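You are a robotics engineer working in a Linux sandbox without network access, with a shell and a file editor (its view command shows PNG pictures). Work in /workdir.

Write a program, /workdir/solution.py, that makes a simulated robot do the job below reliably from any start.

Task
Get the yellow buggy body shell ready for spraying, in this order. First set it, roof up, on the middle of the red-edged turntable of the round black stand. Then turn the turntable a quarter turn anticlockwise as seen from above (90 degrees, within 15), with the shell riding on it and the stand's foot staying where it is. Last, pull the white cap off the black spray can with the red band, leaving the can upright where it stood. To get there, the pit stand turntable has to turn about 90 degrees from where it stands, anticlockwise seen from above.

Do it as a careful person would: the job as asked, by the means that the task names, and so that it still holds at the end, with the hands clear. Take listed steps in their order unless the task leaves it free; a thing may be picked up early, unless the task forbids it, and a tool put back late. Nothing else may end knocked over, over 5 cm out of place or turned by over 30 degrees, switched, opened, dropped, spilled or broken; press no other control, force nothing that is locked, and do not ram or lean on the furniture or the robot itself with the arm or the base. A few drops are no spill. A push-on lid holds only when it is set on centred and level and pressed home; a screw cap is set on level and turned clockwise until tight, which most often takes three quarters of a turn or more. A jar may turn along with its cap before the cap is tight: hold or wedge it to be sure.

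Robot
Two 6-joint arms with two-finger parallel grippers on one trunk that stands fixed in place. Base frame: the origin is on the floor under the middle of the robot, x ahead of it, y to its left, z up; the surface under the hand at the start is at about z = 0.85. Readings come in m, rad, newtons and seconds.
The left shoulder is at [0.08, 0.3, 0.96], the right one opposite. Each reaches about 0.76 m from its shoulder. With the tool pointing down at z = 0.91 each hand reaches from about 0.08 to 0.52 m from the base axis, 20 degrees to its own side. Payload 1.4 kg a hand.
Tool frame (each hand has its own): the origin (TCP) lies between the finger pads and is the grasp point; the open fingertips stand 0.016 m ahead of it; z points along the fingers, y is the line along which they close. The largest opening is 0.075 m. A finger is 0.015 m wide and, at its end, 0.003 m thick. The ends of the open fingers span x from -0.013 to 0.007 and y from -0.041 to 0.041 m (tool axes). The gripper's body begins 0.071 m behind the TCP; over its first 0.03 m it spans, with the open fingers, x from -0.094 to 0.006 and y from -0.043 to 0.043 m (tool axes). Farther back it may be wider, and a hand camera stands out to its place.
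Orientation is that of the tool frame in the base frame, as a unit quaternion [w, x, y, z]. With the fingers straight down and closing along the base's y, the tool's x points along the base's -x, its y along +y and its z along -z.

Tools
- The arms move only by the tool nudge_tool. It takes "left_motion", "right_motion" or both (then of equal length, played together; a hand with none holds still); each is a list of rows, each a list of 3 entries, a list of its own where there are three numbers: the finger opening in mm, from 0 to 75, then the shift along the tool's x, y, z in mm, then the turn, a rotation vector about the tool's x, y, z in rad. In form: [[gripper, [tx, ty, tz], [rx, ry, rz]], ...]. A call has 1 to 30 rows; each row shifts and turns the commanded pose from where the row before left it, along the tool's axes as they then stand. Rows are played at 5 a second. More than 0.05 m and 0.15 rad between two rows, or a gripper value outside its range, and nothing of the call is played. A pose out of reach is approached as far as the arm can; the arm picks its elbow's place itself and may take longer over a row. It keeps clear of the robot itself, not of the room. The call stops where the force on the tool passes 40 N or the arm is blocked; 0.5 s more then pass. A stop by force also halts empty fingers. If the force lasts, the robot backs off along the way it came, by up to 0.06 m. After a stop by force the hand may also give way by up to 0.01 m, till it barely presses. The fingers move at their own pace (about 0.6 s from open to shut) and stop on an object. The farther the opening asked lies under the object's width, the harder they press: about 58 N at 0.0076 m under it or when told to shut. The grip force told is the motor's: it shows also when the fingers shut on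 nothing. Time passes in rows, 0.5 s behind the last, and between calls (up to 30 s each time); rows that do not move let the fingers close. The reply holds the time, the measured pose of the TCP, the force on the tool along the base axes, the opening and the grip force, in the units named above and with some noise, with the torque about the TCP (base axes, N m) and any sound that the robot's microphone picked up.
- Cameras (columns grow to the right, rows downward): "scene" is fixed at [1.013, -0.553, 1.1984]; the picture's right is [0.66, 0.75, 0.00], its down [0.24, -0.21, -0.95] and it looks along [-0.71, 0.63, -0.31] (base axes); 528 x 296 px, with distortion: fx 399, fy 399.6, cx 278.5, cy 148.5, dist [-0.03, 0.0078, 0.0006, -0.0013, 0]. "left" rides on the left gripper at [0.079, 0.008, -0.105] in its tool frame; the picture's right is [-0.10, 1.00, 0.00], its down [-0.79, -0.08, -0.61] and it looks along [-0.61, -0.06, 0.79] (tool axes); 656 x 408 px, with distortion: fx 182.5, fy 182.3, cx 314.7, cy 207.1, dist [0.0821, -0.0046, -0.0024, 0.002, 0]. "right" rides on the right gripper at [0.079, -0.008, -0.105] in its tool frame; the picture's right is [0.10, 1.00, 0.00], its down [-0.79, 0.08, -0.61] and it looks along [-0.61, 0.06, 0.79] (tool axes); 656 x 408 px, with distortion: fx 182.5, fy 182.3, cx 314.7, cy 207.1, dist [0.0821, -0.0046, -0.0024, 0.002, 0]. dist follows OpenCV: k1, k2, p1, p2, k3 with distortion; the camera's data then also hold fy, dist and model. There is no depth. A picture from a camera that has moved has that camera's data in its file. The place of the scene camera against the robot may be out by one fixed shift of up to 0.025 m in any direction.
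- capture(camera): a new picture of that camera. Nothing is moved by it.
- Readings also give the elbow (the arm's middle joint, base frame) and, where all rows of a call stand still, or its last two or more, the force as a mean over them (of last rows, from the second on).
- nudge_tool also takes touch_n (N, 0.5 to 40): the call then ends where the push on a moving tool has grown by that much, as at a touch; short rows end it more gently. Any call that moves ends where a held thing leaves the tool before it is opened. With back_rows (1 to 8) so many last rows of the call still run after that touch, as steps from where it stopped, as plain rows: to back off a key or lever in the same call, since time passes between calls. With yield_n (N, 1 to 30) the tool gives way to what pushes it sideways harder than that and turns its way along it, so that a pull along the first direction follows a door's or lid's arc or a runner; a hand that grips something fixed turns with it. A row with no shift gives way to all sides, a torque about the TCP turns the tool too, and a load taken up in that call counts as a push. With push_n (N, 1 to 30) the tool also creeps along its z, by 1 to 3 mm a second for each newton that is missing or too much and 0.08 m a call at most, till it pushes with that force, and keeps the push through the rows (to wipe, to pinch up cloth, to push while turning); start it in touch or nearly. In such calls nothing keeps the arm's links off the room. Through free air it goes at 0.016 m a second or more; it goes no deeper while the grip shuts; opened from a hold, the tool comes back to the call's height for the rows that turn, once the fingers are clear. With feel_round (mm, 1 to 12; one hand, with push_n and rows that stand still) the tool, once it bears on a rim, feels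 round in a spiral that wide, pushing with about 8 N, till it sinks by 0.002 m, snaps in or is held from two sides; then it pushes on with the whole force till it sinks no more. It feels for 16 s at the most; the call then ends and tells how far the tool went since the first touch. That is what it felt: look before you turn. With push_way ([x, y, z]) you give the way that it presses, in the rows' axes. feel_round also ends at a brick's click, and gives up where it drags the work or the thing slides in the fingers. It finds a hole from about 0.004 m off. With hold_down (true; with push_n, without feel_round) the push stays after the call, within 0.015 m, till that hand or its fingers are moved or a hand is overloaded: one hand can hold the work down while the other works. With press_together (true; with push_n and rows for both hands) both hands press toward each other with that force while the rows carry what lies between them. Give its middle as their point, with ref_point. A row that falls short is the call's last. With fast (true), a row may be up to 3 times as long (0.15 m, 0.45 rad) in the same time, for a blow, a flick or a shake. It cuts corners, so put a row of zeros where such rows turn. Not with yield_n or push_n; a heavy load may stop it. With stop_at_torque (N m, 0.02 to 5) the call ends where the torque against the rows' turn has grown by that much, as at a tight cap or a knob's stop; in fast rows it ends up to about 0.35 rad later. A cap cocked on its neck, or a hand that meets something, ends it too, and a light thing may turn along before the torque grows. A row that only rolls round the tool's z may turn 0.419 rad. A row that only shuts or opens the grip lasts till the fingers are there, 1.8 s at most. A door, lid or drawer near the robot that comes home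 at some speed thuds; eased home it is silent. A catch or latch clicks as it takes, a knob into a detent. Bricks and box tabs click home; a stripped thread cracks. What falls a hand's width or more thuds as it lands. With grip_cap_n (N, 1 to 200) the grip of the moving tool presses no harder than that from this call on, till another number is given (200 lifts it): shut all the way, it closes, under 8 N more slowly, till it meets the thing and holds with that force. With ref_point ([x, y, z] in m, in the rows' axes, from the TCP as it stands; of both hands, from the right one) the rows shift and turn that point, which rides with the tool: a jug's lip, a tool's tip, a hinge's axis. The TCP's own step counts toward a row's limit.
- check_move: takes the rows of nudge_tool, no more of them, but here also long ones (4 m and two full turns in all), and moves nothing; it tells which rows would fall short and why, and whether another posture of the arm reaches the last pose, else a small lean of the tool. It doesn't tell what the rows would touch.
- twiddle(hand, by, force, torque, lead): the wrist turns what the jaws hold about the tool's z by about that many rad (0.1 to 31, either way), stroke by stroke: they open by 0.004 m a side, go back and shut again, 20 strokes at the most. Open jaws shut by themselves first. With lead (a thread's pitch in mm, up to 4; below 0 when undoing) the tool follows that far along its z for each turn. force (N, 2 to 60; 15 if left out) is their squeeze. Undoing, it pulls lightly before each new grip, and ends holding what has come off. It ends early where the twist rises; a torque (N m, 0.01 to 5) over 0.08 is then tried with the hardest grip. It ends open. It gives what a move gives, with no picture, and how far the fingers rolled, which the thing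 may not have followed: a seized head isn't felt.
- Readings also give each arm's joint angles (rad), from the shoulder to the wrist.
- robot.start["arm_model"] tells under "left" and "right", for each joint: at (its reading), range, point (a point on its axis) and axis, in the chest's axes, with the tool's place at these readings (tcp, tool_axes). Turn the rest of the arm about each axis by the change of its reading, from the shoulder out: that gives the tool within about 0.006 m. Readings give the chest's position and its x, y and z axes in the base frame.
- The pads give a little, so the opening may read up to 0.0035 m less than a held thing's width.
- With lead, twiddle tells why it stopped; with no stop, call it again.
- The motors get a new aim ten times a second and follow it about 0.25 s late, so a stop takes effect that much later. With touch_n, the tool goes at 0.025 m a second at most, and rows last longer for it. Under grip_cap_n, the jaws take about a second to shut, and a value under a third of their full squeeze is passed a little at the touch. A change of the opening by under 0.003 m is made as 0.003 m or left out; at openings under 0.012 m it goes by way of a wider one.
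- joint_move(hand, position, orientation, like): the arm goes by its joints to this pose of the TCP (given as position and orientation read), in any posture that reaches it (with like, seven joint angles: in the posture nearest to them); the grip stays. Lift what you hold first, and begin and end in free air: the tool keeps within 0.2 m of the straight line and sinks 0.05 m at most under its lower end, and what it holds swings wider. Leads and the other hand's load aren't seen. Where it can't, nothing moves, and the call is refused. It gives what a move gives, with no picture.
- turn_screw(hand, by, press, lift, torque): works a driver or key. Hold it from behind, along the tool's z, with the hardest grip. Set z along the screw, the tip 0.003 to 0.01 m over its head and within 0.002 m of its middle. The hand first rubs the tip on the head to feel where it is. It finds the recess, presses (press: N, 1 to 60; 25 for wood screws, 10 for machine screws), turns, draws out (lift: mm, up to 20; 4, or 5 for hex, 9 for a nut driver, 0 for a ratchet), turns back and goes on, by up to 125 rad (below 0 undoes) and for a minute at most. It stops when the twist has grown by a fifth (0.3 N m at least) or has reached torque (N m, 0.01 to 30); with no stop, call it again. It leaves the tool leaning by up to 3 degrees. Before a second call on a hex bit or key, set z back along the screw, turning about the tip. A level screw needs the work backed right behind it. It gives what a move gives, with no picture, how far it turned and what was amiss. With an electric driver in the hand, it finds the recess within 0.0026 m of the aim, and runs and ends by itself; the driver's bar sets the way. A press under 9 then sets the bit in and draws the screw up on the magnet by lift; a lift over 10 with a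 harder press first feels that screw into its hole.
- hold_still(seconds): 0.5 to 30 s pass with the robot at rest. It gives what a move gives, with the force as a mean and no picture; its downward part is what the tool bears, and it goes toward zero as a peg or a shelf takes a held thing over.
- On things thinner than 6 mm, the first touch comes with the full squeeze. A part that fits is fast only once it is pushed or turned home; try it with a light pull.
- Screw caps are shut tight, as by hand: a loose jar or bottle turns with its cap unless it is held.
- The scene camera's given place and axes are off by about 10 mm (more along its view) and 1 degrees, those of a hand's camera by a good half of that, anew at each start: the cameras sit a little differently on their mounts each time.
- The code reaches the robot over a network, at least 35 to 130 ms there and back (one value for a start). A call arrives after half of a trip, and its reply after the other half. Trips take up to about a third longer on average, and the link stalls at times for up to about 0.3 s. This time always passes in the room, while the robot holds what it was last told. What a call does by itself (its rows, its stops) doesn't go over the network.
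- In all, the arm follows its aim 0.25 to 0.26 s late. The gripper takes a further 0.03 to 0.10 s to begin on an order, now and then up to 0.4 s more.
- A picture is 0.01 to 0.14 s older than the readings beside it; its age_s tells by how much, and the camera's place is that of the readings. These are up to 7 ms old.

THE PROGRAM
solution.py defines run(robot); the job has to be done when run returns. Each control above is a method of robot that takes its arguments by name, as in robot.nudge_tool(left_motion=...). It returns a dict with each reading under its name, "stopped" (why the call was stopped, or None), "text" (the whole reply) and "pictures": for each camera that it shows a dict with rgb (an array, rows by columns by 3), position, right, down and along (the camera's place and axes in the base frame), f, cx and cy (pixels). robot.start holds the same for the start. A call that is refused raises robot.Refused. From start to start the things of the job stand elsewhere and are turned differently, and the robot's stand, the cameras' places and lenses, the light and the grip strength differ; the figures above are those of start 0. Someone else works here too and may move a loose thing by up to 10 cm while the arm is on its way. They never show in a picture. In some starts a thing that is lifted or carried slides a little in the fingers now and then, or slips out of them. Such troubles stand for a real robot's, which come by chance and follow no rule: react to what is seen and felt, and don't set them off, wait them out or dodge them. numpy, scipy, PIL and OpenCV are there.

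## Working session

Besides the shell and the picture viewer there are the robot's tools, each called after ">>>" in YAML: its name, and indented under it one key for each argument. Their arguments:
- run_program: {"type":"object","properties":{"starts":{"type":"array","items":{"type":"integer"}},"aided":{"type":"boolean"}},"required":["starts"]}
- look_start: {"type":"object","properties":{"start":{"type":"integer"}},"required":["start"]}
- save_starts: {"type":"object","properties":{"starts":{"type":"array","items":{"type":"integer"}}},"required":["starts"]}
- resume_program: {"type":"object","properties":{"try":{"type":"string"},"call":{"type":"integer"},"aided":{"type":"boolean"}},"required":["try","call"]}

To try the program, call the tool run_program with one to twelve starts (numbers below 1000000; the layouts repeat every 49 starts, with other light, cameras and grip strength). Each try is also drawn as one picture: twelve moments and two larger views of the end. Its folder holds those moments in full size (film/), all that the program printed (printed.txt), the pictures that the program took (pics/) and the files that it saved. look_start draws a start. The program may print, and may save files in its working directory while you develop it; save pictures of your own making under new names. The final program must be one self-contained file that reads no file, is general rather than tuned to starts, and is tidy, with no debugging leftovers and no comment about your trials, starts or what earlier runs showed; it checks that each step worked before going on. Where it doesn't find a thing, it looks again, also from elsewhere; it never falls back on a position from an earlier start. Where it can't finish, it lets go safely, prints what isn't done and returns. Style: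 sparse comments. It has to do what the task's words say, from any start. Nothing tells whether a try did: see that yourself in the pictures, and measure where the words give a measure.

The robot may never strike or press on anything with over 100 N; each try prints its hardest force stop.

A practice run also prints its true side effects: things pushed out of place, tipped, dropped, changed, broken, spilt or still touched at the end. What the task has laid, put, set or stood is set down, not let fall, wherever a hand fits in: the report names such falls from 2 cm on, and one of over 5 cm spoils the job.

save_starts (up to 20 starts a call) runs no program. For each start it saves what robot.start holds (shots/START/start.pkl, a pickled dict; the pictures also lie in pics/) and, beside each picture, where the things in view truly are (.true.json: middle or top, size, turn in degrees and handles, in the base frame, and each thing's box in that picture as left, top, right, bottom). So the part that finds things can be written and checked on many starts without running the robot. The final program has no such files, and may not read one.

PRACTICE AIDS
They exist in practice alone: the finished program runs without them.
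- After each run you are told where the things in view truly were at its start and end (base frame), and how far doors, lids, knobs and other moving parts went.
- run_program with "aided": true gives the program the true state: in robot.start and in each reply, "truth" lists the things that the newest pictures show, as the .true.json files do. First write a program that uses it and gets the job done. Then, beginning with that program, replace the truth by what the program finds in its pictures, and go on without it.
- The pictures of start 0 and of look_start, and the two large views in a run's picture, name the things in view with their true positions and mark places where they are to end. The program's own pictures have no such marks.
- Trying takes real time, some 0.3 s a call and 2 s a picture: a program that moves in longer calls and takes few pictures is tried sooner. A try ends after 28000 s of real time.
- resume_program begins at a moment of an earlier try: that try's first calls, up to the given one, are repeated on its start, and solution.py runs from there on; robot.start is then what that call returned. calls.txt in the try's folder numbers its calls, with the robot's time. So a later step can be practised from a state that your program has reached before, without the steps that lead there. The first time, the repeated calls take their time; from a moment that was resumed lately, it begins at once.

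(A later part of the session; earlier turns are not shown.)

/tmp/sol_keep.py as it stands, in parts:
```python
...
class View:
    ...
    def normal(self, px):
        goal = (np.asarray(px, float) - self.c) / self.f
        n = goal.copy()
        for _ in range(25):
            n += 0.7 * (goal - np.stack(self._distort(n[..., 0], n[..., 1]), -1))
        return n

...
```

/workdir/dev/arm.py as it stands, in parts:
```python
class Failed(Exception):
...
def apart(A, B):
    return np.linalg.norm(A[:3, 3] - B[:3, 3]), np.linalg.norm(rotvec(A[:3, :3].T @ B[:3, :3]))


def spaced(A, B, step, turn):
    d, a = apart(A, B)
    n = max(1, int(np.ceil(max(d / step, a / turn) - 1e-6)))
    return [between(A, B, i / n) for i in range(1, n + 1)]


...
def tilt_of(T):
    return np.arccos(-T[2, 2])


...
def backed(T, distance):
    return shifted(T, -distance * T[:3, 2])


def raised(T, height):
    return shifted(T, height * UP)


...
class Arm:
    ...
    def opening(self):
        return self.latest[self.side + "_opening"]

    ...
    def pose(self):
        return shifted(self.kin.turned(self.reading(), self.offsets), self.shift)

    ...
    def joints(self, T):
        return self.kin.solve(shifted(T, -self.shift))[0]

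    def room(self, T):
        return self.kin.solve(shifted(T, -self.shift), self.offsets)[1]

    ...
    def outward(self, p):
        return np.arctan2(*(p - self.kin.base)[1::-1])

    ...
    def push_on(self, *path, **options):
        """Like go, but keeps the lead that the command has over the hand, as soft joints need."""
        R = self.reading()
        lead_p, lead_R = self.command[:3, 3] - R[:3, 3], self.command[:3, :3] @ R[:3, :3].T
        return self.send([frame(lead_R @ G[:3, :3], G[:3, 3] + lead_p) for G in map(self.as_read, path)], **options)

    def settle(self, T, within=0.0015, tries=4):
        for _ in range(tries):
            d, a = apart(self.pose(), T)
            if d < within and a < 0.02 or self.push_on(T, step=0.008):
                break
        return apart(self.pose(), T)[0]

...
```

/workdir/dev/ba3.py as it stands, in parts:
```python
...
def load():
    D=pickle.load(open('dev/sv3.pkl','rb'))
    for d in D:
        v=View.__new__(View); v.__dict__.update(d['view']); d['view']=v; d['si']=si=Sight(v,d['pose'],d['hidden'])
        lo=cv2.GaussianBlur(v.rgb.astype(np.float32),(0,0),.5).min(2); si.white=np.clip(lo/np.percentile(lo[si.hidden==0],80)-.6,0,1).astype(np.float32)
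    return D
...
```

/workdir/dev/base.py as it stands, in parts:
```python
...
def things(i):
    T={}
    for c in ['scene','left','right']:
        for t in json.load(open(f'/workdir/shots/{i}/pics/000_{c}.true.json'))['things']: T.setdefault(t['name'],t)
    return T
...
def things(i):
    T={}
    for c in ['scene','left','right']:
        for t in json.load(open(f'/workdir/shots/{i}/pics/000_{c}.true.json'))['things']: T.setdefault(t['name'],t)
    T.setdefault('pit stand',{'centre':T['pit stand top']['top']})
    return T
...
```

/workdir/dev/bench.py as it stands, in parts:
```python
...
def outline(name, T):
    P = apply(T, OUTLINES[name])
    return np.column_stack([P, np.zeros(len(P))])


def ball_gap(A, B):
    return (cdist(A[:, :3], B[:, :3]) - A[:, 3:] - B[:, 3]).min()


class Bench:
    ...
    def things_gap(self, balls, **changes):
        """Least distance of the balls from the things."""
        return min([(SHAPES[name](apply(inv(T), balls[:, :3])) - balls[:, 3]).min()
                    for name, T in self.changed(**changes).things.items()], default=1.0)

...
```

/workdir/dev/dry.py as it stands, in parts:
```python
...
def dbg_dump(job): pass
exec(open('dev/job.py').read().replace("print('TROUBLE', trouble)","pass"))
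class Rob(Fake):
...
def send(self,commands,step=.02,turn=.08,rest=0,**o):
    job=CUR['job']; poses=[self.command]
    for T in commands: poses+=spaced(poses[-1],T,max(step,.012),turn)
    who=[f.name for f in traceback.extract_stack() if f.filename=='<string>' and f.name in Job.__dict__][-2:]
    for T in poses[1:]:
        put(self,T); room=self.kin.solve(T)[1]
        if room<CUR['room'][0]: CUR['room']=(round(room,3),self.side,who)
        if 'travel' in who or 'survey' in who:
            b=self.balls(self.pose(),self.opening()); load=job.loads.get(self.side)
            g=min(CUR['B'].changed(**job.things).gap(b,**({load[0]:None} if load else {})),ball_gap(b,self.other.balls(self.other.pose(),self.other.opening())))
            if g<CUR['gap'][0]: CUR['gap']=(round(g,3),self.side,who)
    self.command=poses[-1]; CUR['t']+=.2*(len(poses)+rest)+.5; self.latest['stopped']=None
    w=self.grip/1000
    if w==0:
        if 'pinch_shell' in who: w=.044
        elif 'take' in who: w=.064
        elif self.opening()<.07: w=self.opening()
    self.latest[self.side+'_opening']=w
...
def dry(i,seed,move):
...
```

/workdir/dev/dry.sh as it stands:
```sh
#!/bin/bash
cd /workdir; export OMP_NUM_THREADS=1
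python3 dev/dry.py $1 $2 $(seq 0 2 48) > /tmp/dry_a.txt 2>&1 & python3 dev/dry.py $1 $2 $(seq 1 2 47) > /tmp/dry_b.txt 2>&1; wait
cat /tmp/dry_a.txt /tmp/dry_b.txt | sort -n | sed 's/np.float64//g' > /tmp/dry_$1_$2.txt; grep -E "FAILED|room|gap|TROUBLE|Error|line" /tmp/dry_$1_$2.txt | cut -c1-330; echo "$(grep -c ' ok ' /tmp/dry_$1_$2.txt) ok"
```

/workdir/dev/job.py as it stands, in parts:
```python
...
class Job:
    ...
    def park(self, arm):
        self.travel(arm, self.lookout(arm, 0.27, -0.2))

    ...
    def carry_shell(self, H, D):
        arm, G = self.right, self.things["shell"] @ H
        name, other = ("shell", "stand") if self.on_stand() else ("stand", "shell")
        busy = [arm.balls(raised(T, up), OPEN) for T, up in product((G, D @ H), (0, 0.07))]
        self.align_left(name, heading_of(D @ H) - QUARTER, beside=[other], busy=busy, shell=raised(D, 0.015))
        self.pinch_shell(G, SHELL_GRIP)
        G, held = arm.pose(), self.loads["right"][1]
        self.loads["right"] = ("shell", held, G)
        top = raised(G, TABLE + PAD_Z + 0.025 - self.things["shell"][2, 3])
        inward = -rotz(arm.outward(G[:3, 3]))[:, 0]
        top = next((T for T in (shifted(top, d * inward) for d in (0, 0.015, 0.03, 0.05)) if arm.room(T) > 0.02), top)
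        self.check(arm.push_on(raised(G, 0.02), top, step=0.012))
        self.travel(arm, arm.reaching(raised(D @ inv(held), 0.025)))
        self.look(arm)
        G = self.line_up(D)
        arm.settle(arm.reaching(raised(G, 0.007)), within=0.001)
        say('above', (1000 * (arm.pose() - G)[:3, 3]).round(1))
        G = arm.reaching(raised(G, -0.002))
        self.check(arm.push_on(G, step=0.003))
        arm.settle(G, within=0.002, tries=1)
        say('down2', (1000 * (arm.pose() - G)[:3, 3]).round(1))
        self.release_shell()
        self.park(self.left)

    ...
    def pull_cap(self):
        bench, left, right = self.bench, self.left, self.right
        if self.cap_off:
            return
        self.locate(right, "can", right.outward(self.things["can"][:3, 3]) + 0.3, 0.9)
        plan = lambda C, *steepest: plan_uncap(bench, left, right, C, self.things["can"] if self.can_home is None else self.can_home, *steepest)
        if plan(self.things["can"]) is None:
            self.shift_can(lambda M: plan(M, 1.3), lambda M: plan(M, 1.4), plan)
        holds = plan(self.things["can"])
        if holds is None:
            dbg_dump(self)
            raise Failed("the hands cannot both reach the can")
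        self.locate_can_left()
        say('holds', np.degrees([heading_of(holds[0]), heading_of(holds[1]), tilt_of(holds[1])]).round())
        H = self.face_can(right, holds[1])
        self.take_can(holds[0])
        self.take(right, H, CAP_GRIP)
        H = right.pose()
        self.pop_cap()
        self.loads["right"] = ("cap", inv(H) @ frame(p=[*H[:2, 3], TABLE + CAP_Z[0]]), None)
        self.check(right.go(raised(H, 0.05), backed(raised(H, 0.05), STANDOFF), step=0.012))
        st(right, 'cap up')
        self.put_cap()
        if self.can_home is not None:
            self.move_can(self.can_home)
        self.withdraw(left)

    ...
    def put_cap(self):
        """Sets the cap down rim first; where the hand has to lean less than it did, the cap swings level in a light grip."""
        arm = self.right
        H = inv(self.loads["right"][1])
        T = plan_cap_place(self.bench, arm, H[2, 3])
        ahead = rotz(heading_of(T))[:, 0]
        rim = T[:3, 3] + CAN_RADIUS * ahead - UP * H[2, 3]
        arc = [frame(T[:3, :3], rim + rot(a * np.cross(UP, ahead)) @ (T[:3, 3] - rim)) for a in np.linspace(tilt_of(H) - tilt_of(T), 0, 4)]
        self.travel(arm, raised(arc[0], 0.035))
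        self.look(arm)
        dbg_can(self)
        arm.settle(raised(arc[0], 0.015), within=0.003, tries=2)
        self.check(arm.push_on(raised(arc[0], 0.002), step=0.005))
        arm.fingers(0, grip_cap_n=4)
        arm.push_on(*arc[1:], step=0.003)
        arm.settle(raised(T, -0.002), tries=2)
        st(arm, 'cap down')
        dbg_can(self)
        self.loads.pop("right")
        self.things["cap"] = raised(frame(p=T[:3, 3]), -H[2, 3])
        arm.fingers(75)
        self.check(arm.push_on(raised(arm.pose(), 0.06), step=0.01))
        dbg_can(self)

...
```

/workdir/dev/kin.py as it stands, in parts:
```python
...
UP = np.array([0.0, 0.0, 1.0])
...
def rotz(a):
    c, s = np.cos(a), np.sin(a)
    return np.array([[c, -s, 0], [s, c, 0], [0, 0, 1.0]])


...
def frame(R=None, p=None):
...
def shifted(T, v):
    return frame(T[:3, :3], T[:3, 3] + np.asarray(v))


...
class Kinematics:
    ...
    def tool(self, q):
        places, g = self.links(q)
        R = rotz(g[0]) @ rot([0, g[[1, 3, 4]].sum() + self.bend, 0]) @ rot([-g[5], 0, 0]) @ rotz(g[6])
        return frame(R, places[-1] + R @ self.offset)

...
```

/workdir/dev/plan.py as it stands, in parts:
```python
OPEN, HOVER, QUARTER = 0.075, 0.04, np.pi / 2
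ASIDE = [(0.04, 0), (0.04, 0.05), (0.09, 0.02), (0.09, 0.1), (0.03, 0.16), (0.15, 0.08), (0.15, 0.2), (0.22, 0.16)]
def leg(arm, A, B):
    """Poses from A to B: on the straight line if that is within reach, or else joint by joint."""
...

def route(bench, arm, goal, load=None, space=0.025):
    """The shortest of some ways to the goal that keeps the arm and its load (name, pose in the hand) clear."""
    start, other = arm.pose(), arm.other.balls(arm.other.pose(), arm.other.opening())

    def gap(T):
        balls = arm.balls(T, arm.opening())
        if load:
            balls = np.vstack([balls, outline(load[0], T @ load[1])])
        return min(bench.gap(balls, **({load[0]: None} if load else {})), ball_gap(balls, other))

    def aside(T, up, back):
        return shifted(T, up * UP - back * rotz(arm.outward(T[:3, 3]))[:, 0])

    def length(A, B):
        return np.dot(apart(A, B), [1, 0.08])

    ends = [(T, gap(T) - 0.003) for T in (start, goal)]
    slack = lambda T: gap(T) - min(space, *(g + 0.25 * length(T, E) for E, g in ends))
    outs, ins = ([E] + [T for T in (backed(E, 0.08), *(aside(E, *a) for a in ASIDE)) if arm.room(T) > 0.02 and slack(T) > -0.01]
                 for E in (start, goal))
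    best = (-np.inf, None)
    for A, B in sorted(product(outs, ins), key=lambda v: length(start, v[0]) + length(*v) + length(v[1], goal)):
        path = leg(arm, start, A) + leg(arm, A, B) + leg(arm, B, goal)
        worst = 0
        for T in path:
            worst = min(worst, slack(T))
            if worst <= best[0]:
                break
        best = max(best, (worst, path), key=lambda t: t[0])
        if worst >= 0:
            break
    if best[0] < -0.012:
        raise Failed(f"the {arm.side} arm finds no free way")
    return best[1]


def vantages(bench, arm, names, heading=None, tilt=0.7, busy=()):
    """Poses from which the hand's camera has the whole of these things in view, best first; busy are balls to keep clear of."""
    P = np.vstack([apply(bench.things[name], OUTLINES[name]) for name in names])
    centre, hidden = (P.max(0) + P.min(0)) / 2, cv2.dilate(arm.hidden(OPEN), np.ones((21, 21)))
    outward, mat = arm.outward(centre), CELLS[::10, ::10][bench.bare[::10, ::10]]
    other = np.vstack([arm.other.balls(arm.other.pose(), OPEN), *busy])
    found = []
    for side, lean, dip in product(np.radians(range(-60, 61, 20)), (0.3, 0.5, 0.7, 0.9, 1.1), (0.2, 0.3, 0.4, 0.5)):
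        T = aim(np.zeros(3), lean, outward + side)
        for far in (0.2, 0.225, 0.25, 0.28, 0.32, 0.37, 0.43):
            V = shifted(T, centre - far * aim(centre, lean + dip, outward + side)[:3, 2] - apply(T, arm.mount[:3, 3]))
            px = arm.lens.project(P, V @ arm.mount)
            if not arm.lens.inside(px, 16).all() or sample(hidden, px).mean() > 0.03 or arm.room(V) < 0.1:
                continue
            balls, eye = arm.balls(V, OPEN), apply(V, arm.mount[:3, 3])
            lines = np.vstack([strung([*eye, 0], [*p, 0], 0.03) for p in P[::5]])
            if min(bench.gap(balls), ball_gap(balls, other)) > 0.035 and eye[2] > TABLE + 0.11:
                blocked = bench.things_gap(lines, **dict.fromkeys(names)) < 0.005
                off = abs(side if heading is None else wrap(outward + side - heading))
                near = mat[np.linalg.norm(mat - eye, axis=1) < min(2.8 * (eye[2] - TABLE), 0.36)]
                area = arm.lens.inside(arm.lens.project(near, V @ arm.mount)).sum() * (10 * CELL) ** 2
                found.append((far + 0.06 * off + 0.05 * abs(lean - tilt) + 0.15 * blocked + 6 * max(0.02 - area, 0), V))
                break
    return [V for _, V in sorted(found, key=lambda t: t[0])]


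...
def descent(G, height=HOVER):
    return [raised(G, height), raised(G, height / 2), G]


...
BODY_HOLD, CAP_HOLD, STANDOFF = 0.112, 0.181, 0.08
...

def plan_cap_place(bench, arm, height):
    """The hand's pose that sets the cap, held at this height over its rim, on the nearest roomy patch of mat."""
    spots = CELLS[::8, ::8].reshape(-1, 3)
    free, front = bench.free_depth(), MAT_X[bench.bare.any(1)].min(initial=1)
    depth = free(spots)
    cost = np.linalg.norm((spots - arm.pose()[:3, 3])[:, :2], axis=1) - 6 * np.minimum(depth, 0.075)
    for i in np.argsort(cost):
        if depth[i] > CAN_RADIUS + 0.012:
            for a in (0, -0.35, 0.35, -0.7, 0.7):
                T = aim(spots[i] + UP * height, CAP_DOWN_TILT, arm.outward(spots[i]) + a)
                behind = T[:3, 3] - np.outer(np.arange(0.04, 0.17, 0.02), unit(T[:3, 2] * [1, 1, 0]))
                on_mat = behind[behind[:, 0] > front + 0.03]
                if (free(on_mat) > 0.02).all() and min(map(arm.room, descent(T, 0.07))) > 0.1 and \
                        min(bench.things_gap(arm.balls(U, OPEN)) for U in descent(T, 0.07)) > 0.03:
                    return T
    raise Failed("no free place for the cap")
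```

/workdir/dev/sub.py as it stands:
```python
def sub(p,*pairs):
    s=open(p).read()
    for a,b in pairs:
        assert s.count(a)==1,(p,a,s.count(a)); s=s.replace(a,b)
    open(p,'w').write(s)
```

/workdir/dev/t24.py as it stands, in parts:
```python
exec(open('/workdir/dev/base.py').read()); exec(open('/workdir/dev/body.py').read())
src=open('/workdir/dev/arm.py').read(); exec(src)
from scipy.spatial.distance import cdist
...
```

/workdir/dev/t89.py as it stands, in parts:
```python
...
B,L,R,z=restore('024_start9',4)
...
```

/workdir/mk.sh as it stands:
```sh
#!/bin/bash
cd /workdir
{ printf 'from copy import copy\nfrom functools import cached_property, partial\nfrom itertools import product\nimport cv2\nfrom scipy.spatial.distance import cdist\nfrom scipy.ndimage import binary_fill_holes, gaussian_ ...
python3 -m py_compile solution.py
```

```bash
cd /workdir; dev/dry.sh 2 can; dev/dry.sh 3 shell
```

```text
3 can[-3.  9.] ok 177s cpu 7 gap ((-0.002), 'left', ['attempt', 'survey']) ['SHIFT [-0.045 -0.075]']
5 can[-1. -6.] ok 210s cpu 12 gap ((-0.043), 'left', ['locate', 'travel']) ['SHIFT [0.075 0.09 ]']
6 can[ 5. -5.] FAILED review: the right arm finds no free way @measure_load/locate/travel/route 140s cpu 8 gap ((-0.062), 'right', ['put_cap', 'travel']) ['TROUBLE the right arm finds no free way', 'TROUBLE the right arm finds no free way']
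9 can[-5.  2.] ok 164s cpu 11 gap ((-0.013), 'left', ['attempt', 'survey']) ['plan None drag']
15 can[-5. -0.] ok 153s cpu 7 gap ((0.0), 'left', ['attempt', 'survey']) 
16 can[ 5. -1.] ok 153s cpu 6 gap ((-0.026), 'left', ['attempt', 'survey']) 
17 can[-3.  1.] ok 132s cpu 6 gap ((-0.001), 'right', ['push_plate', 'travel']) 
27 can[6. 0.] ok 138s cpu 6 room ((-0.033), 'left', ['attempt', 'survey']) 
37 can[ 4. -3.] ok 154s cpu 7 room ((-0.114), 'right', ['set_shell', 'carry_shell']) 
40 can[-3. -7.] FAILED restore_can: the left arm finds no free way @locate/travel/route 204s cpu 13 gap ((-0.006), 'right', ['put_cap', 'travel']) ['SHIFT [0.    0.045]', 'TROUBLE the left arm finds no free way', 'TROUBLE the left arm finds no free way']
47 ok
6 shell[5. 1.] ok 155s cpu 8 room ((-0.013), 'right', ['survey', 'travel']) 
7 shell[5. 3.] ok 198s cpu 8 room ((-0.013), 'right', ['survey', 'travel']) ['SHIFT [-0.06 -0.06]']
9 shell[ 2. -4.] ok 158s cpu 10 gap ((-0.002), 'left', ['attempt', 'survey']) ['plan None drag']
18 shell[-8.  2.] ok 133s cpu 4 room ((-0.049), 'right', ['attempt', 'pull_cap']) 
27 shell[2. 3.] ok 139s cpu 7 room ((-0.004), 'left', ['attempt', 'survey']) 
32 shell[-3. -2.] ok 143s cpu 7 room ((-0.004), 'right', ['survey', 'travel']) 
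49 ok
```

```bash
cd /workdir; dev/dry.sh 4 stand
```

```text
1 stand[-9.  3.] ok 138s cpu 6 gap ((-0.0), 'right', ['put_cap', 'travel']) 
7 stand[-8.  3.] ok 199s cpu 8 gap ((-0.005), 'right', ['put_cap', 'travel']) ['SHIFT [-0.06 -0.06]']
18 stand[-7.  4.] ok 135s cpu 4 room ((-0.032), 'right', ['attempt', 'pull_cap']) 
19 stand[-7.  6.] FAILED restore_can: the left arm finds no free way @locate/travel/route 194s cpu 12 room ((-0.043), 'right', ['put_cap', 'travel']) gap ((-0.001), 'right', ['put_cap', 'travel']) ['SHIFT [0.015 0.06 ]', 'TROUBLE the left arm finds no free way', 'TROUBLE the left arm finds no free way']
27 stand[-5.  3.] ok 152s cpu 7 room ((-0.035), 'left', ['attempt', 'survey']) 
30 stand[-3.  2.] ok 153s cpu 8 gap ((-0.0), 'left', ['push_plate', 'travel']) 
41 stand[-9. -1.] ok 157s cpu 8 gap ((-0.018), 'left', ['locate', 'travel']) 
44 stand[-9.  2.] FAILED restore_can: the left arm finds no free way @locate/travel/route 142s cpu 7 gap ((-0.015), 'right', ['put_cap', 'travel']) ['TROUBLE the left arm finds no free way', 'TROUBLE the left arm finds no free way']
47 ok
```

```bash
cd /workdir; cat > /tmp/e.py <<'EOF'
exec(open('dev/sub.py').read())
s=open('dev/plan.py').read()
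a=s.index('def route('); b=s.index('def vantages(')
s=s[:a]+'''def route(bench, arm, goal, load=None, space=0.025):
    """The shortest of some ways to the goal that keeps the arm and its load (name, pose in the hand) clear."""
    start, other = arm.pose(), arm.other.balls(arm.other.pose(), arm.other.opening())
    length = lambda A, B: np.dot(apart(A, B), [1, 0.08])
    random = np.random.default_rng(0)

    def gap(T):
        balls = arm.balls(T, arm.opening())
        if load:
            balls = np.vstack([balls, outline(load[0], T @ load[1])])
        return min(bench.gap(balls, **({load[0]: None} if load else {})), ball_gap(balls, other))

    def clearance(A, B):
        worst = 0
        for T in leg(arm, A, B):
            wanted = min(space, *(max(g, -0.005) + 0.25 * length(T, E) for E, g in ends))
            worst = min(worst, gap(T) - wanted, T[2, 3] + 0.02 - min(start[2, 3], goal[2, 3]))
            if worst <= best:
                break
        return worst

    def stops(E, spread):
        inward = -rotz(arm.outward(E[:3, 3]))[:, 0]
        poses = [backed(E, 0.08)] + [shifted(E, up * UP + back * inward) for up, back in ASIDE]
        if spread:
            poses += [shifted(arm.kin.tool(q), arm.shift) for q in random.normal(arm.joints(E), spread, (120, 7))]
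        poses = [T for T in poses if arm.room(T) > 0.02 and T[2, 3] >= E[2, 3] - 0.005]
        return [(0, E)] + [(clearance(E, T), T) for T in poses]

    ends = [(T, gap(T) - 0.003) for T in (start, goal)]
    best, path = -0.012, None
    for spread in (0, 0.25, 0.45):
        ways = product(stops(start, spread), stops(goal, spread))
        for (a, A), (b, B) in sorted(ways, key=lambda v: length(start, v[0][1]) + length(v[0][1], v[1][1]) + length(v[1][1], goal)):
            worst = min(a, b, clearance(A, B)) if min(a, b) > best else best
            if worst > best:
                best, path = worst, leg(arm, start, A) + leg(arm, A, B) + leg(arm, B, goal)
            if best >= 0:
                break
        if best > -0.005:
            break
    if path is None:
        raise Failed(f"the {arm.side} arm finds no free way")
    return path


'''+s[b:]
open('dev/plan.py','w').write(s)
sub('dev/plan.py',
('def plan_cap_place(bench, arm, height):\n    """The hand\'s pose that sets the cap, held at this height over its rim, on the nearest roomy patch of mat."""',
 'def plan_cap_place(bench, arm, height, busy):\n    """The hand\'s pose that sets the cap, held at this height over its rim, on the nearest roomy patch of mat."""'),
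('''                if (free(on_mat) > 0.02).all() and min(map(arm.room, descent(T, 0.07))) > 0.1 and \\
                        min(bench.things_gap(arm.balls(U, OPEN)) for U in descent(T, 0.07)) > 0.03:
                    return T''','''                if (free(on_mat) > 0.02).all() and min(map(arm.room, descent(T, 0.07))) > 0.1:
                    balls = np.vstack([arm.balls(U, OPEN) for U in descent(T, 0.07)] + [outline("cap", frame(p=spots[i]))])
                    if min(bench.things_gap(balls), ball_gap(balls, busy)) > 0.03:
                        return T'''))
sub('dev/job.py',
('''        T = plan_cap_place(self.bench, arm, H[2, 3])
''','''        C, G = self.things["can"], self.left.pose()
        places = [C] if self.can_home is None else spaced(C, self.can_home, 0.03, 1) + [C]
        busy = [self.left.balls(backed(shifted(G, (M - C)[:3, 3]), d), OPEN) for M in places for d in (0, STANDOFF)]
        T = plan_cap_place(self.bench, arm, H[2, 3], np.vstack(busy + [outline("can", M) for M in places]))
'''),
('''        self.put_cap()
        if self.can_home is not None:''','''        self.put_cap()
        self.park(right)
        if self.can_home is not None:'''))
sub('dev/arm.py',
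('''        lead_p, lead_R = self.command[:3, 3] - R[:3, 3], self.command[:3, :3] @ R[:3, :3].T
''','''        lead_p, lead_R = self.command[:3, 3] - R[:3, 3], self.command[:3, :3] @ R[:3, :3].T
        lead_p *= 0.025 / max(np.linalg.norm(lead_p), 0.025)
'''),
('''            if d < within and a < 0.02 or self.push_on(T, step=0.008):''','''            if d < within and a < 0.02 or self.push_on(T, step=0.008) or "out of reach" in self.latest["text"]:'''))
sub('dev/dry.py',("self.latest['stopped']=None","self.latest['stopped']=None; self.latest['text']=''"))
EOF
python3 /tmp/e.py; export OMP_NUM_THREADS=1; python3 dev/t89.py | tail -1; (python3 dev/dry.py 2 can 5 6 37 40 17 &  python3 dev/dry.py 4 stand 1 7 18 19 41 44 30; wait) | sed 's/np.float64//g'
```

```text
16
1 stand[-9.  3.] ok 143s cpu 8 
5 can[-1. -6.] ok 212s cpu 14 ['SHIFT [0.075 0.09 ]']
7 stand[-8.  3.] ok 203s cpu 10 ['SHIFT [-0.06 -0.06]']
6 can[ 5. -5.] ok 147s cpu 8 
18 stand[-7.  4.] ok 142s cpu 5 room ((-0.032), 'right', ['attempt', 'pull_cap']) 
37 can[ 4. -3.] ok 160s cpu 8 room ((-0.114), 'right', ['set_shell', 'carry_shell']) 
19 stand[-7.  6.] ok 210s cpu 14 ['SHIFT [0.015 0.06 ]']
40 can[-3. -7.] ok 218s cpu 14 ['SHIFT [0.    0.045]']
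41 stand[-9. -1.] ok 161s cpu 9 
17 can[-3.  1.] ok 137s cpu 7 gap ((-0.001), 'right', ['push_plate', 'travel']) 
44 stand[-9.  2.] ok 156s cpu 7 
30 stand[-3.  2.] ok 159s cpu 9 gap ((-0.0), 'left', ['push_plate', 'travel']) 
```

```bash
cd /workdir; cat > /tmp/e.py <<'EOF'
exec(open('dev/sub.py').read())
sub('dev/plan.py',("min(space, *(max(g, -0.005) + 0.25","min(space, *(g + 0.25"),
("    ends = [(T, gap(T) - 0.003) for T in (start, goal)]\n    best, path","    ends = [(start, gap(start) - 0.003), (goal, max(gap(goal), 0) - 0.003)]\n    best, path"))
sub('dev/dry.py',("CUR['room']=(round(room,3),self.side,who)","CUR['room']=(round(room,3),self.side,who,[f.lineno for f in traceback.extract_stack() if f.filename=='<string>' and f.name in Job.__dict__][-1],T[:3,3].round(3),round(np.degrees(tilt_of(T))))"))
EOF
python3 /tmp/e.py; export OMP_NUM_THREADS=1; python3 dev/dry.py 2 can 37 | sed 's/np.float64//g'; grep -n "push_on(raised(G, 0.02), top" dev/job.py; ./mk.sh job
```

```text
37 can[ 4. -3.] ok 160s cpu 7 room ((-0.114), 'right', ['set_shell', 'carry_shell'], 260, array([ 0.482, -0.253,  0.974]), 37) 
260:        self.check(arm.push_on(raised(G, 0.02), top, step=0.012))
```

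```bash
cd /workdir; cat > /tmp/e.py <<'EOF'
exec(open('dev/sub.py').read())
sub('dev/job.py',("if arm.room(T) > 0.02), top)","if arm.room(T) > 0.02), raised(G, HOVER))"))
EOF
python3 /tmp/e.py; ./mk.sh job
```

```text
(no output)
```

>>> run_program:
  starts: [9,18,113,114,108,120]
  aided: true

```text
start 9: the program ran to its end; ended at 217 s after 125 calls; force stops 0; side effects: none; picture: runs/027_start9/film.png
truly, at the start (base frame, m): buggy body shell middle [0.542, -0.242, 0.872], turned -170.0 degrees; pit stand top top [0.52, -0.05, 0.902], turned -90.0 degrees; pit stand turntable middle [0.52, -0.05, 0.897], turned to -0.0 degrees (shut 0.0, open 360.0); red spray paint can middle [0.437, 0.255, 0.939], turned -28.0 degrees; lid middle [0.437, 0.255, 1.023], turned -28.0 degrees; kitchen scale tare button middle [0.654, 0.185, 0.869], slid to -0.0 (shut 0.0, open 0.002); kitchen scale middle [0.74, 0.24, 0.859], turned -90.0 degrees; pit stand middle [0.52, -0.05, 0.871], turned -90.0 degrees; ribbed front wheel middle [0.688, -0.352, 0.877], turned -3.0 degrees; front suspension arm middle [0.686, -0.386, 0.875], turned to -0.1 degrees (shut -2.0, open 11.0); pliers middle [0.638, 0.008, 0.858], turned -84.0 degrees; front suspension arm middle [0.688, -0.463, 0.875], turned to -0.1 degrees (shut -2.0, open 11.0); steering knuckle middle [0.69, -0.49, 0.877], turned to -0.0 degrees (shut -25.0, open 25.0); tie rod middle [0.705, -0.468, 0.877], slid to -0.0 (shut -0.007, open 0.007); servo tester switch middle [0.722, -0.161, 0.868], slid to 0.0 (shut 0.0, open 0.008); ribbed front wheel middle [0.69, -0.5, 0.877], turned 0.0 degrees
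truly, at the end (base frame, m): buggy body shell middle [0.525, -0.05, 0.924], turned 47.0 degrees; pit stand top top [0.52, -0.05, 0.902], turned -3.0 degrees; pit stand turntable middle [0.52, -0.05, 0.897], turned to 86.5 degrees (shut 0.0, open 360.0); red spray paint can middle [0.437, 0.255, 0.939], turned -28.0 degrees; lid middle [0.427, 0.138, 0.876], turned -64.0 degrees; ribbed front wheel middle [0.688, -0.352, 0.877], turned -3.0 degrees; front suspension arm middle [0.686, -0.386, 0.875], turned to -0.1 degrees (shut -2.0, open 11.0); pit stand middle [0.52, -0.05, 0.871], turned -90.0 degrees; kitchen scale tare button middle [0.654, 0.185, 0.869], slid to -0.0 (shut 0.0, open 0.002); front suspension arm middle [0.688, -0.463, 0.875], turned to -0.1 degrees (shut -2.0, open 11.0)
truly, parts that move: pit stand turntable turns from 0 (shut) to 360 (open) degrees: -0 at the start, -0.1 to 86.5 on the way, 86.5 at the end; kitchen scale tare button slides from 0 (shut) to 2 (open) mm: -0 at the start, -0 to -0 on the way, -0 at the end; front suspension arm turns from -2 (shut) to 11 (open) degrees: -0.1 at the start, -0.1 to -0.1 on the way, -0.1 at the end; front suspension arm turns from -2 (shut) to 11 (open) degrees: -0.1 at the start, -0.1 to -0.1 on the way, -0.1 at the end; steering knuckle turns from -25 (shut) to 25 (open) degrees: -0 at the start, -0 to -0 on the way, -0 at the end; tie rod slides from -7 (shut) to 7 (open) mm: -0 at the start, -0 to -0 on the way, -0 at the end; servo tester switch slides from 0 (shut) to 8 (open) mm: 0 at the start, 0 to 0 on the way, 0 at the end; servo tester knob turns from -70 (shut) to 70 (open) degrees: -0 at the start, -0 to -0 on the way, -0 at the end

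start 18: the program ran to its end; ended at 486 s after 224 calls; force stops 0; side effects: none; picture: runs/027_start18/film.png
truly, at the start (base frame, m): buggy body shell middle [0.63, -0.175, 0.872], turned 50.0 degrees; pit stand top top [0.62, 0.1, 0.902], turned -90.0 degrees; pit stand turntable middle [0.62, 0.1, 0.897], turned to -0.0 degrees (shut 0.0, open 360.0); red spray paint can middle [0.501, 0.294, 0.939], turned 144.0 degrees; lid middle [0.501, 0.294, 1.023], turned 144.0 degrees; pit stand middle [0.62, 0.1, 0.871], turned -90.0 degrees; front suspension arm middle [0.788, -0.313, 0.875], turned to -0.1 degrees (shut -2.0, open 11.0); front suspension arm middle [0.786, -0.236, 0.875], turned to -0.1 degrees (shut -2.0, open 11.0); steering knuckle middle [0.79, -0.34, 0.877], turned to -0.0 degrees (shut -25.0, open 25.0); ribbed front wheel middle [0.79, -0.35, 0.877], turned 0.0 degrees; ribbed front wheel middle [0.788, -0.202, 0.877], turned -3.0 degrees; tie rod middle [0.805, -0.318, 0.877], slid to -0.0 (shut -0.007, open 0.007); steering bellcrank middle [0.815, -0.284, 0.872], turned to -0.0 degrees (shut -25.0, open 25.0); steering bellcrank middle [0.814, -0.264, 0.872], turned to -0.0 degrees (shut -25.0, open 25.0); drag link middle [0.828, -0.292, 0.879], slid to -0.0 (shut -0.006, open 0.006); servo horn middle [0.839, -0.285, 0.873], turned to -0.0 degrees (shut -30.0, open 30.0)
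truly, at the end (base frame, m): buggy body shell middle [0.616, 0.105, 0.924], turned -128.0 degrees; pit stand top top [0.62, 0.1, 0.902], turned 1.0 degrees; pit stand turntable middle [0.62, 0.1, 0.897], turned to 90.5 degrees (shut 0.0, open 360.0); red spray paint can middle [0.49, 0.291, 0.939], turned 143.0 degrees; lid middle [0.517, -0.026, 0.876], turned 95.0 degrees
truly, parts that move: pit stand turntable turns from 0 (shut) to 360 (open) degrees: -0 at the start, -0 to 90.5 on the way, 90.5 at the end; front suspension arm turns from -2 (shut) to 11 (open) degrees: -0.1 at the start, -0.1 to -0.1 on the way, -0.1 at the end; front suspension arm turns from -2 (shut) to 11 (open) degrees: -0.1 at the start, -0.1 to -0.1 on the way, -0.1 at the end; steering knuckle turns from -25 (shut) to 25 (open) degrees: -0 at the start, -0 to -0 on the way, -0 at the end; tie rod slides from -7 (shut) to 7 (open) mm: -0 at the start, -0 to -0 on the way, -0 at the end; steering bellcrank turns from -25 (shut) to 25 (open) degrees: -0 at the start, -0 to -0 on the way, -0 at the end; steering bellcrank turns from -25 (shut) to 25 (open) degrees: -0 at the start, -0 to -0 on the way, -0 at the end; drag link slides from -6 (shut) to 6 (open) mm: -0 at the start, -0 to -0 on the way, -0 at the end
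TROUBLE the shell could not be measured

start 113: the program ran to its end; ended at 355 s after 243 calls; force stops 0; side effects: none; picture: runs/027_start113/film.png
truly, at the start (base frame, m): buggy body shell middle [0.524, -0.259, 0.872], turned -110.0 degrees; pit stand top top [0.52, 0.0, 0.902], turned -90.0 degrees; pit stand turntable middle [0.52, 0.0, 0.897], turned to -0.0 degrees (shut 0.0, open 360.0); red spray paint can middle [0.439, 0.251, 0.939], turned -129.0 degrees; lid middle [0.439, 0.251, 1.023], turned -129.0 degrees; kitchen scale tare button middle [0.654, 0.235, 0.869], slid to -0.0 (shut 0.0, open 0.002); kitchen scale middle [0.74, 0.29, 0.859], turned -90.0 degrees; pliers middle [0.638, 0.058, 0.858], turned -84.0 degrees; steering knuckle middle [0.688, -0.308, 0.877], turned to -0.0 degrees (shut -25.0, open 25.0); front suspension arm middle [0.686, -0.336, 0.875], turned to -0.1 degrees (shut -2.0, open 11.0); ribbed front wheel middle [0.688, -0.302, 0.877], turned -3.0 degrees; pit stand middle [0.52, 0.0, 0.871], turned -90.0 degrees; front suspension arm middle [0.688, -0.413, 0.875], turned to -0.1 degrees (shut -2.0, open 11.0); ribbed front wheel middle [0.69, -0.45, 0.877], turned 0.0 degrees; tie rod middle [0.705, -0.418, 0.877], slid to -0.0 (shut -0.007, open 0.007); drag link middle [0.728, -0.392, 0.879], slid to -0.0 (shut -0.006, open 0.006)
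truly, at the end (base frame, m): buggy body shell middle [0.526, -0.002, 0.924], turned 52.0 degrees; pit stand top top [0.52, 0.0, 0.902], turned 2.0 degrees; pit stand turntable middle [0.52, 0.0, 0.897], turned to 91.5 degrees (shut 0.0, open 360.0); red spray paint can middle [0.441, 0.251, 0.939], turned -128.0 degrees; lid middle [0.441, 0.251, 1.023], turned -128.0 degrees; kitchen scale tare button middle [0.654, 0.235, 0.869], slid to -0.0 (shut 0.0, open 0.002); front suspension arm middle [0.686, -0.336, 0.875], turned to -0.1 degrees (shut -2.0, open 11.0); steering knuckle middle [0.688, -0.308, 0.877], turned to -0.0 degrees (shut -25.0, open 25.0); ribbed front wheel middle [0.688, -0.302, 0.877], turned -3.0 degrees; front suspension arm middle [0.688, -0.413, 0.875], turned to -0.1 degrees (shut -2.0, open 11.0); ribbed front wheel middle [0.69, -0.45, 0.877], turned 0.0 degrees
truly, parts that move: pit stand turntable turns from 0 (shut) to 360 (open) degrees: -0 at the start, -0.2 to 91.5 on the way, 91.5 at the end; kitchen scale tare button slides from 0 (shut) to 2 (open) mm: -0 at the start, -0 to -0 on the way, -0 at the end; steering knuckle turns from -25 (shut) to 25 (open) degrees: -0 at the start, -0 to -0 on the way, -0 at the end; front suspension arm turns from -2 (shut) to 11 (open) degrees: -0.1 at the start, -0.1 to -0.1 on the way, -0.1 at the end; front suspension arm turns from -2 (shut) to 11 (open) degrees: -0.1 at the start, -0.1 to -0.1 on the way, -0.1 at the end; tie rod slides from -7 (shut) to 7 (open) mm: -0 at the start, -0 to -0 on the way, -0 at the end; drag link slides from -6 (shut) to 6 (open) mm: -0 at the start, -0 to -0 on the way, -0 at the end; servo horn turns from -30 (shut) to 30 (open) degrees: -0 at the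 start, -0 to -0 on the way, -0 at the end
TROUBLE the cap did not come off
TROUBLE the cap did not come off
TROUBLE the cap did not come off
TROUBLE the cap did not come off
Not finished (the cap did not come off): the cap is not off the can; the can is not seen upright at its place; the shell is not seen in place at the end

start 114: the program ran to its end; ended at 213 s after 128 calls; force stops 0; side effects: none; picture: runs/027_start114/film.png
truly, at the start (base frame, m): buggy body shell middle [0.529, -0.297, 0.872], turned -127.0 degrees; pit stand top top [0.57, 0.0, 0.902], turned -90.0 degrees; pit stand turntable middle [0.57, 0.0, 0.897], turned to -0.0 degrees (shut 0.0, open 360.0); red spray paint can middle [0.437, 0.255, 0.939], turned 54.0 degrees; lid middle [0.437, 0.255, 1.023], turned 54.0 degrees; kitchen scale tare button middle [0.704, 0.235, 0.869], slid to -0.0 (shut 0.0, open 0.002); kitchen scale middle [0.79, 0.29, 0.859], turned -90.0 degrees; pliers middle [0.688, 0.058, 0.858], turned -84.0 degrees; pit stand middle [0.57, 0.0, 0.871], turned -90.0 degrees; front suspension arm middle [0.736, -0.336, 0.875], turned to -0.1 degrees (shut -2.0, open 11.0); steering knuckle middle [0.738, -0.308, 0.877], turned to -0.0 degrees (shut -25.0, open 25.0); tie rod middle [0.752, -0.331, 0.877], slid to -0.0 (shut -0.007, open 0.007)
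truly, at the end (base frame, m): buggy body shell middle [0.574, -0.006, 0.924], turned 37.0 degrees; pit stand top top [0.57, 0.0, 0.902], turned -7.0 degrees; pit stand turntable middle [0.57, 0.0, 0.897], turned to 82.9 degrees (shut 0.0, open 360.0); red spray paint can middle [0.437, 0.255, 0.939], turned 53.0 degrees; lid middle [0.46, 0.141, 0.876], turned -4.0 degrees
truly, parts that move: pit stand turntable turns from 0 (shut) to 360 (open) degrees: -0 at the start, -0 to 82.9 on the way, 82.9 at the end; kitchen scale tare button slides from 0 (shut) to 2 (open) mm: -0 at the start, -0 to -0 on the way, -0 at the end; front suspension arm turns from -2 (shut) to 11 (open) degrees: -0.1 at the start, -0.1 to -0.1 on the way, -0.1 at the end; steering knuckle turns from -25 (shut) to 25 (open) degrees: -0 at the start, -0 to -0 on the way, -0 at the end; tie rod slides from -7 (shut) to 7 (open) mm: -0 at the start, -0 to -0 on the way, -0 at the end; servo tester switch slides from 0 (shut) to 8 (open) mm: 0 at the start, 0 to 0 on the way, 0 at the end; servo tester knob turns from -70 (shut) to 70 (open) degrees: -0 at the start, -0 to -0 on the way, -0 at the end; steering knuckle turns from -25 (shut) to 25 (open) degrees: -0 at the start, -0 to -0 on the way, -0 at the end

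start 108: the program ran to its end; ended at 305 s after 189 calls; force stops 0; side effects: none; picture: runs/027_start108/film.png
truly, at the start (base frame, m): buggy body shell middle [0.544, -0.255, 0.872], turned -172.0 degrees; pit stand top top [0.57, -0.05, 0.902], turned -90.0 degrees; pit stand turntable middle [0.57, -0.05, 0.897], turned to -0.0 degrees (shut 0.0, open 360.0); red spray paint can middle [0.501, 0.094, 0.939], turned -168.0 degrees; lid middle [0.501, 0.094, 1.023], turned -168.0 degrees; pit stand middle [0.57, -0.05, 0.871], turned -90.0 degrees; kitchen scale tare button middle [0.704, 0.185, 0.869], slid to -0.0 (shut 0.0, open 0.002); ribbed front wheel middle [0.738, -0.352, 0.877], turned -3.0 degrees; front suspension arm middle [0.736, -0.386, 0.875], turned to -0.1 degrees (shut -2.0, open 11.0); front suspension arm middle [0.738, -0.463, 0.875], turned to -0.1 degrees (shut -2.0, open 11.0); steering bellcrank middle [0.764, -0.414, 0.872], turned to -0.0 degrees (shut -25.0, open 25.0); kitchen scale middle [0.79, 0.24, 0.859], turned -90.0 degrees; ribbed front wheel middle [0.74, -0.5, 0.877], turned 0.0 degrees; pliers middle [0.688, 0.008, 0.858], turned -84.0 degrees; servo tester switch middle [0.772, -0.161, 0.868], slid to 0.0 (shut 0.0, open 0.008); servo tester knob middle [0.789, -0.165, 0.872], turned to -0.0 degrees (shut -70.0, open 70.0)
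truly, at the end (base frame, m): buggy body shell middle [0.583, -0.054, 0.924], turned 64.0 degrees; pit stand top top [0.57, -0.05, 0.902], turned 5.0 degrees; pit stand turntable middle [0.57, -0.05, 0.897], turned to 95.2 degrees (shut 0.0, open 360.0); red spray paint can middle [0.501, 0.094, 0.939], turned -168.0 degrees; lid middle [0.488, -0.159, 0.876], turned 140.0 degrees
truly, parts that move: pit stand turntable turns from 0 (shut) to 360 (open) degrees: -0 at the start, -12.6 to 100.9 on the way, 95.2 at the end; kitchen scale tare button slides from 0 (shut) to 2 (open) mm: -0 at the start, -0 to -0 on the way, -0 at the end; front suspension arm turns from -2 (shut) to 11 (open) degrees: -0.1 at the start, -0.1 to -0.1 on the way, -0.1 at the end; front suspension arm turns from -2 (shut) to 11 (open) degrees: -0.1 at the start, -0.1 to -0.1 on the way, -0.1 at the end; steering bellcrank turns from -25 (shut) to 25 (open) degrees: -0 at the start, -0 to -0 on the way, -0 at the end; servo tester switch slides from 0 (shut) to 8 (open) mm: 0 at the start, 0 to 0 on the way, 0 at the end; servo tester knob turns from -70 (shut) to 70 (open) degrees: -0 at the start, -0 to -0 on the way, -0 at the end; steering knuckle turns from -25 (shut) to 25 (open) degrees: -0 at the start, -0 to -0 on the way, -0 at the end

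start 120: the program ran to its end; ended at 189 s after 131 calls; force stops 0; side effects: none; picture: runs/027_start120/film.png
truly, at the start (base frame, m): buggy body shell middle [0.567, -0.354, 0.872], turned 135.0 degrees; pit stand top top [0.62, 0.0, 0.902], turned -90.0 degrees; pit stand turntable middle [0.62, 0.0, 0.897], turned to -0.0 degrees (shut 0.0, open 360.0); red spray paint can middle [0.522, 0.157, 0.939], turned -155.0 degrees; lid middle [0.522, 0.157, 1.023], turned -155.0 degrees; pit stand middle [0.62, 0.0, 0.871], turned -90.0 degrees; pliers middle [0.738, 0.058, 0.858], turned -84.0 degrees; kitchen scale middle [0.84, 0.29, 0.859], turned -90.0 degrees
truly, at the end (base frame, m): buggy body shell middle [0.613, 0.011, 0.924], turned 141.0 degrees; pit stand top top [0.62, 0.0, 0.902], turned -90.0 degrees; pit stand turntable middle [0.62, 0.0, 0.897], turned to -0.0 degrees (shut 0.0, open 360.0); red spray paint can middle [0.522, 0.157, 0.939], turned -155.0 degrees; lid middle [0.522, 0.157, 1.023], turned -155.0 degrees; pit stand middle [0.62, 0.0, 0.871], turned -90.0 degrees; pliers middle [0.738, 0.058, 0.858], turned -84.0 degrees; kitchen scale tare button middle [0.754, 0.235, 0.869], slid to -0.0 (shut 0.0, open 0.002); servo tester knob middle [0.839, -0.115, 0.872], turned to -0.0 degrees (shut -70.0, open 70.0); servo tester middle [0.84, -0.115, 0.86], turned -90.0 degrees; kitchen scale middle [0.84, 0.29, 0.859], turned -90.0 degrees; ribbed front wheel middle [0.788, -0.302, 0.877], turned -3.0 degrees; front suspension arm middle [0.786, -0.336, 0.875], turned to -0.1 degrees (shut -2.0, open 11.0)
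truly, parts that move: pit stand turntable turns from 0 (shut) to 360 (open) degrees: -0 at the start, -0 to -0 on the way, -0 at the end; front suspension arm turns from -2 (shut) to 11 (open) degrees: -0.1 at the start, -0.1 to -0.1 on the way, -0.1 at the end; front suspension arm turns from -2 (shut) to 11 (open) degrees: -0.1 at the start, -0.1 to -0.1 on the way, -0.1 at the end; tie rod slides from -7 (shut) to 7 (open) mm: -0 at the start, -0 to -0 on the way, -0 at the end; steering knuckle turns from -25 (shut) to 25 (open) degrees: -0 at the start, -0 to -0 on the way, -0 at the end; battery strap turns from 0 (shut) to 115 (open) degrees: -0 at the start, -0 to -0 on the way, -0 at the end; servo tester knob turns from -70 (shut) to 70 (open) degrees: -0 at the start, -0 to -0 on the way, -0 at the end; servo tester switch slides from 0 (shut) to 8 (open) mm: 0 at the start, 0 to 0 on the way, 0 at the end
TROUBLE the shell could not be measured
TROUBLE the stand could not be measured
TROUBLE the stand could not be measured
TROUBLE the stand could not be measured
Not finished (the stand could not be measured): the shell is not set on the turntable; the turntable is not turned; the cap is not off the can; the can is not seen upright at its place; the shell is not seen in place at the end
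```

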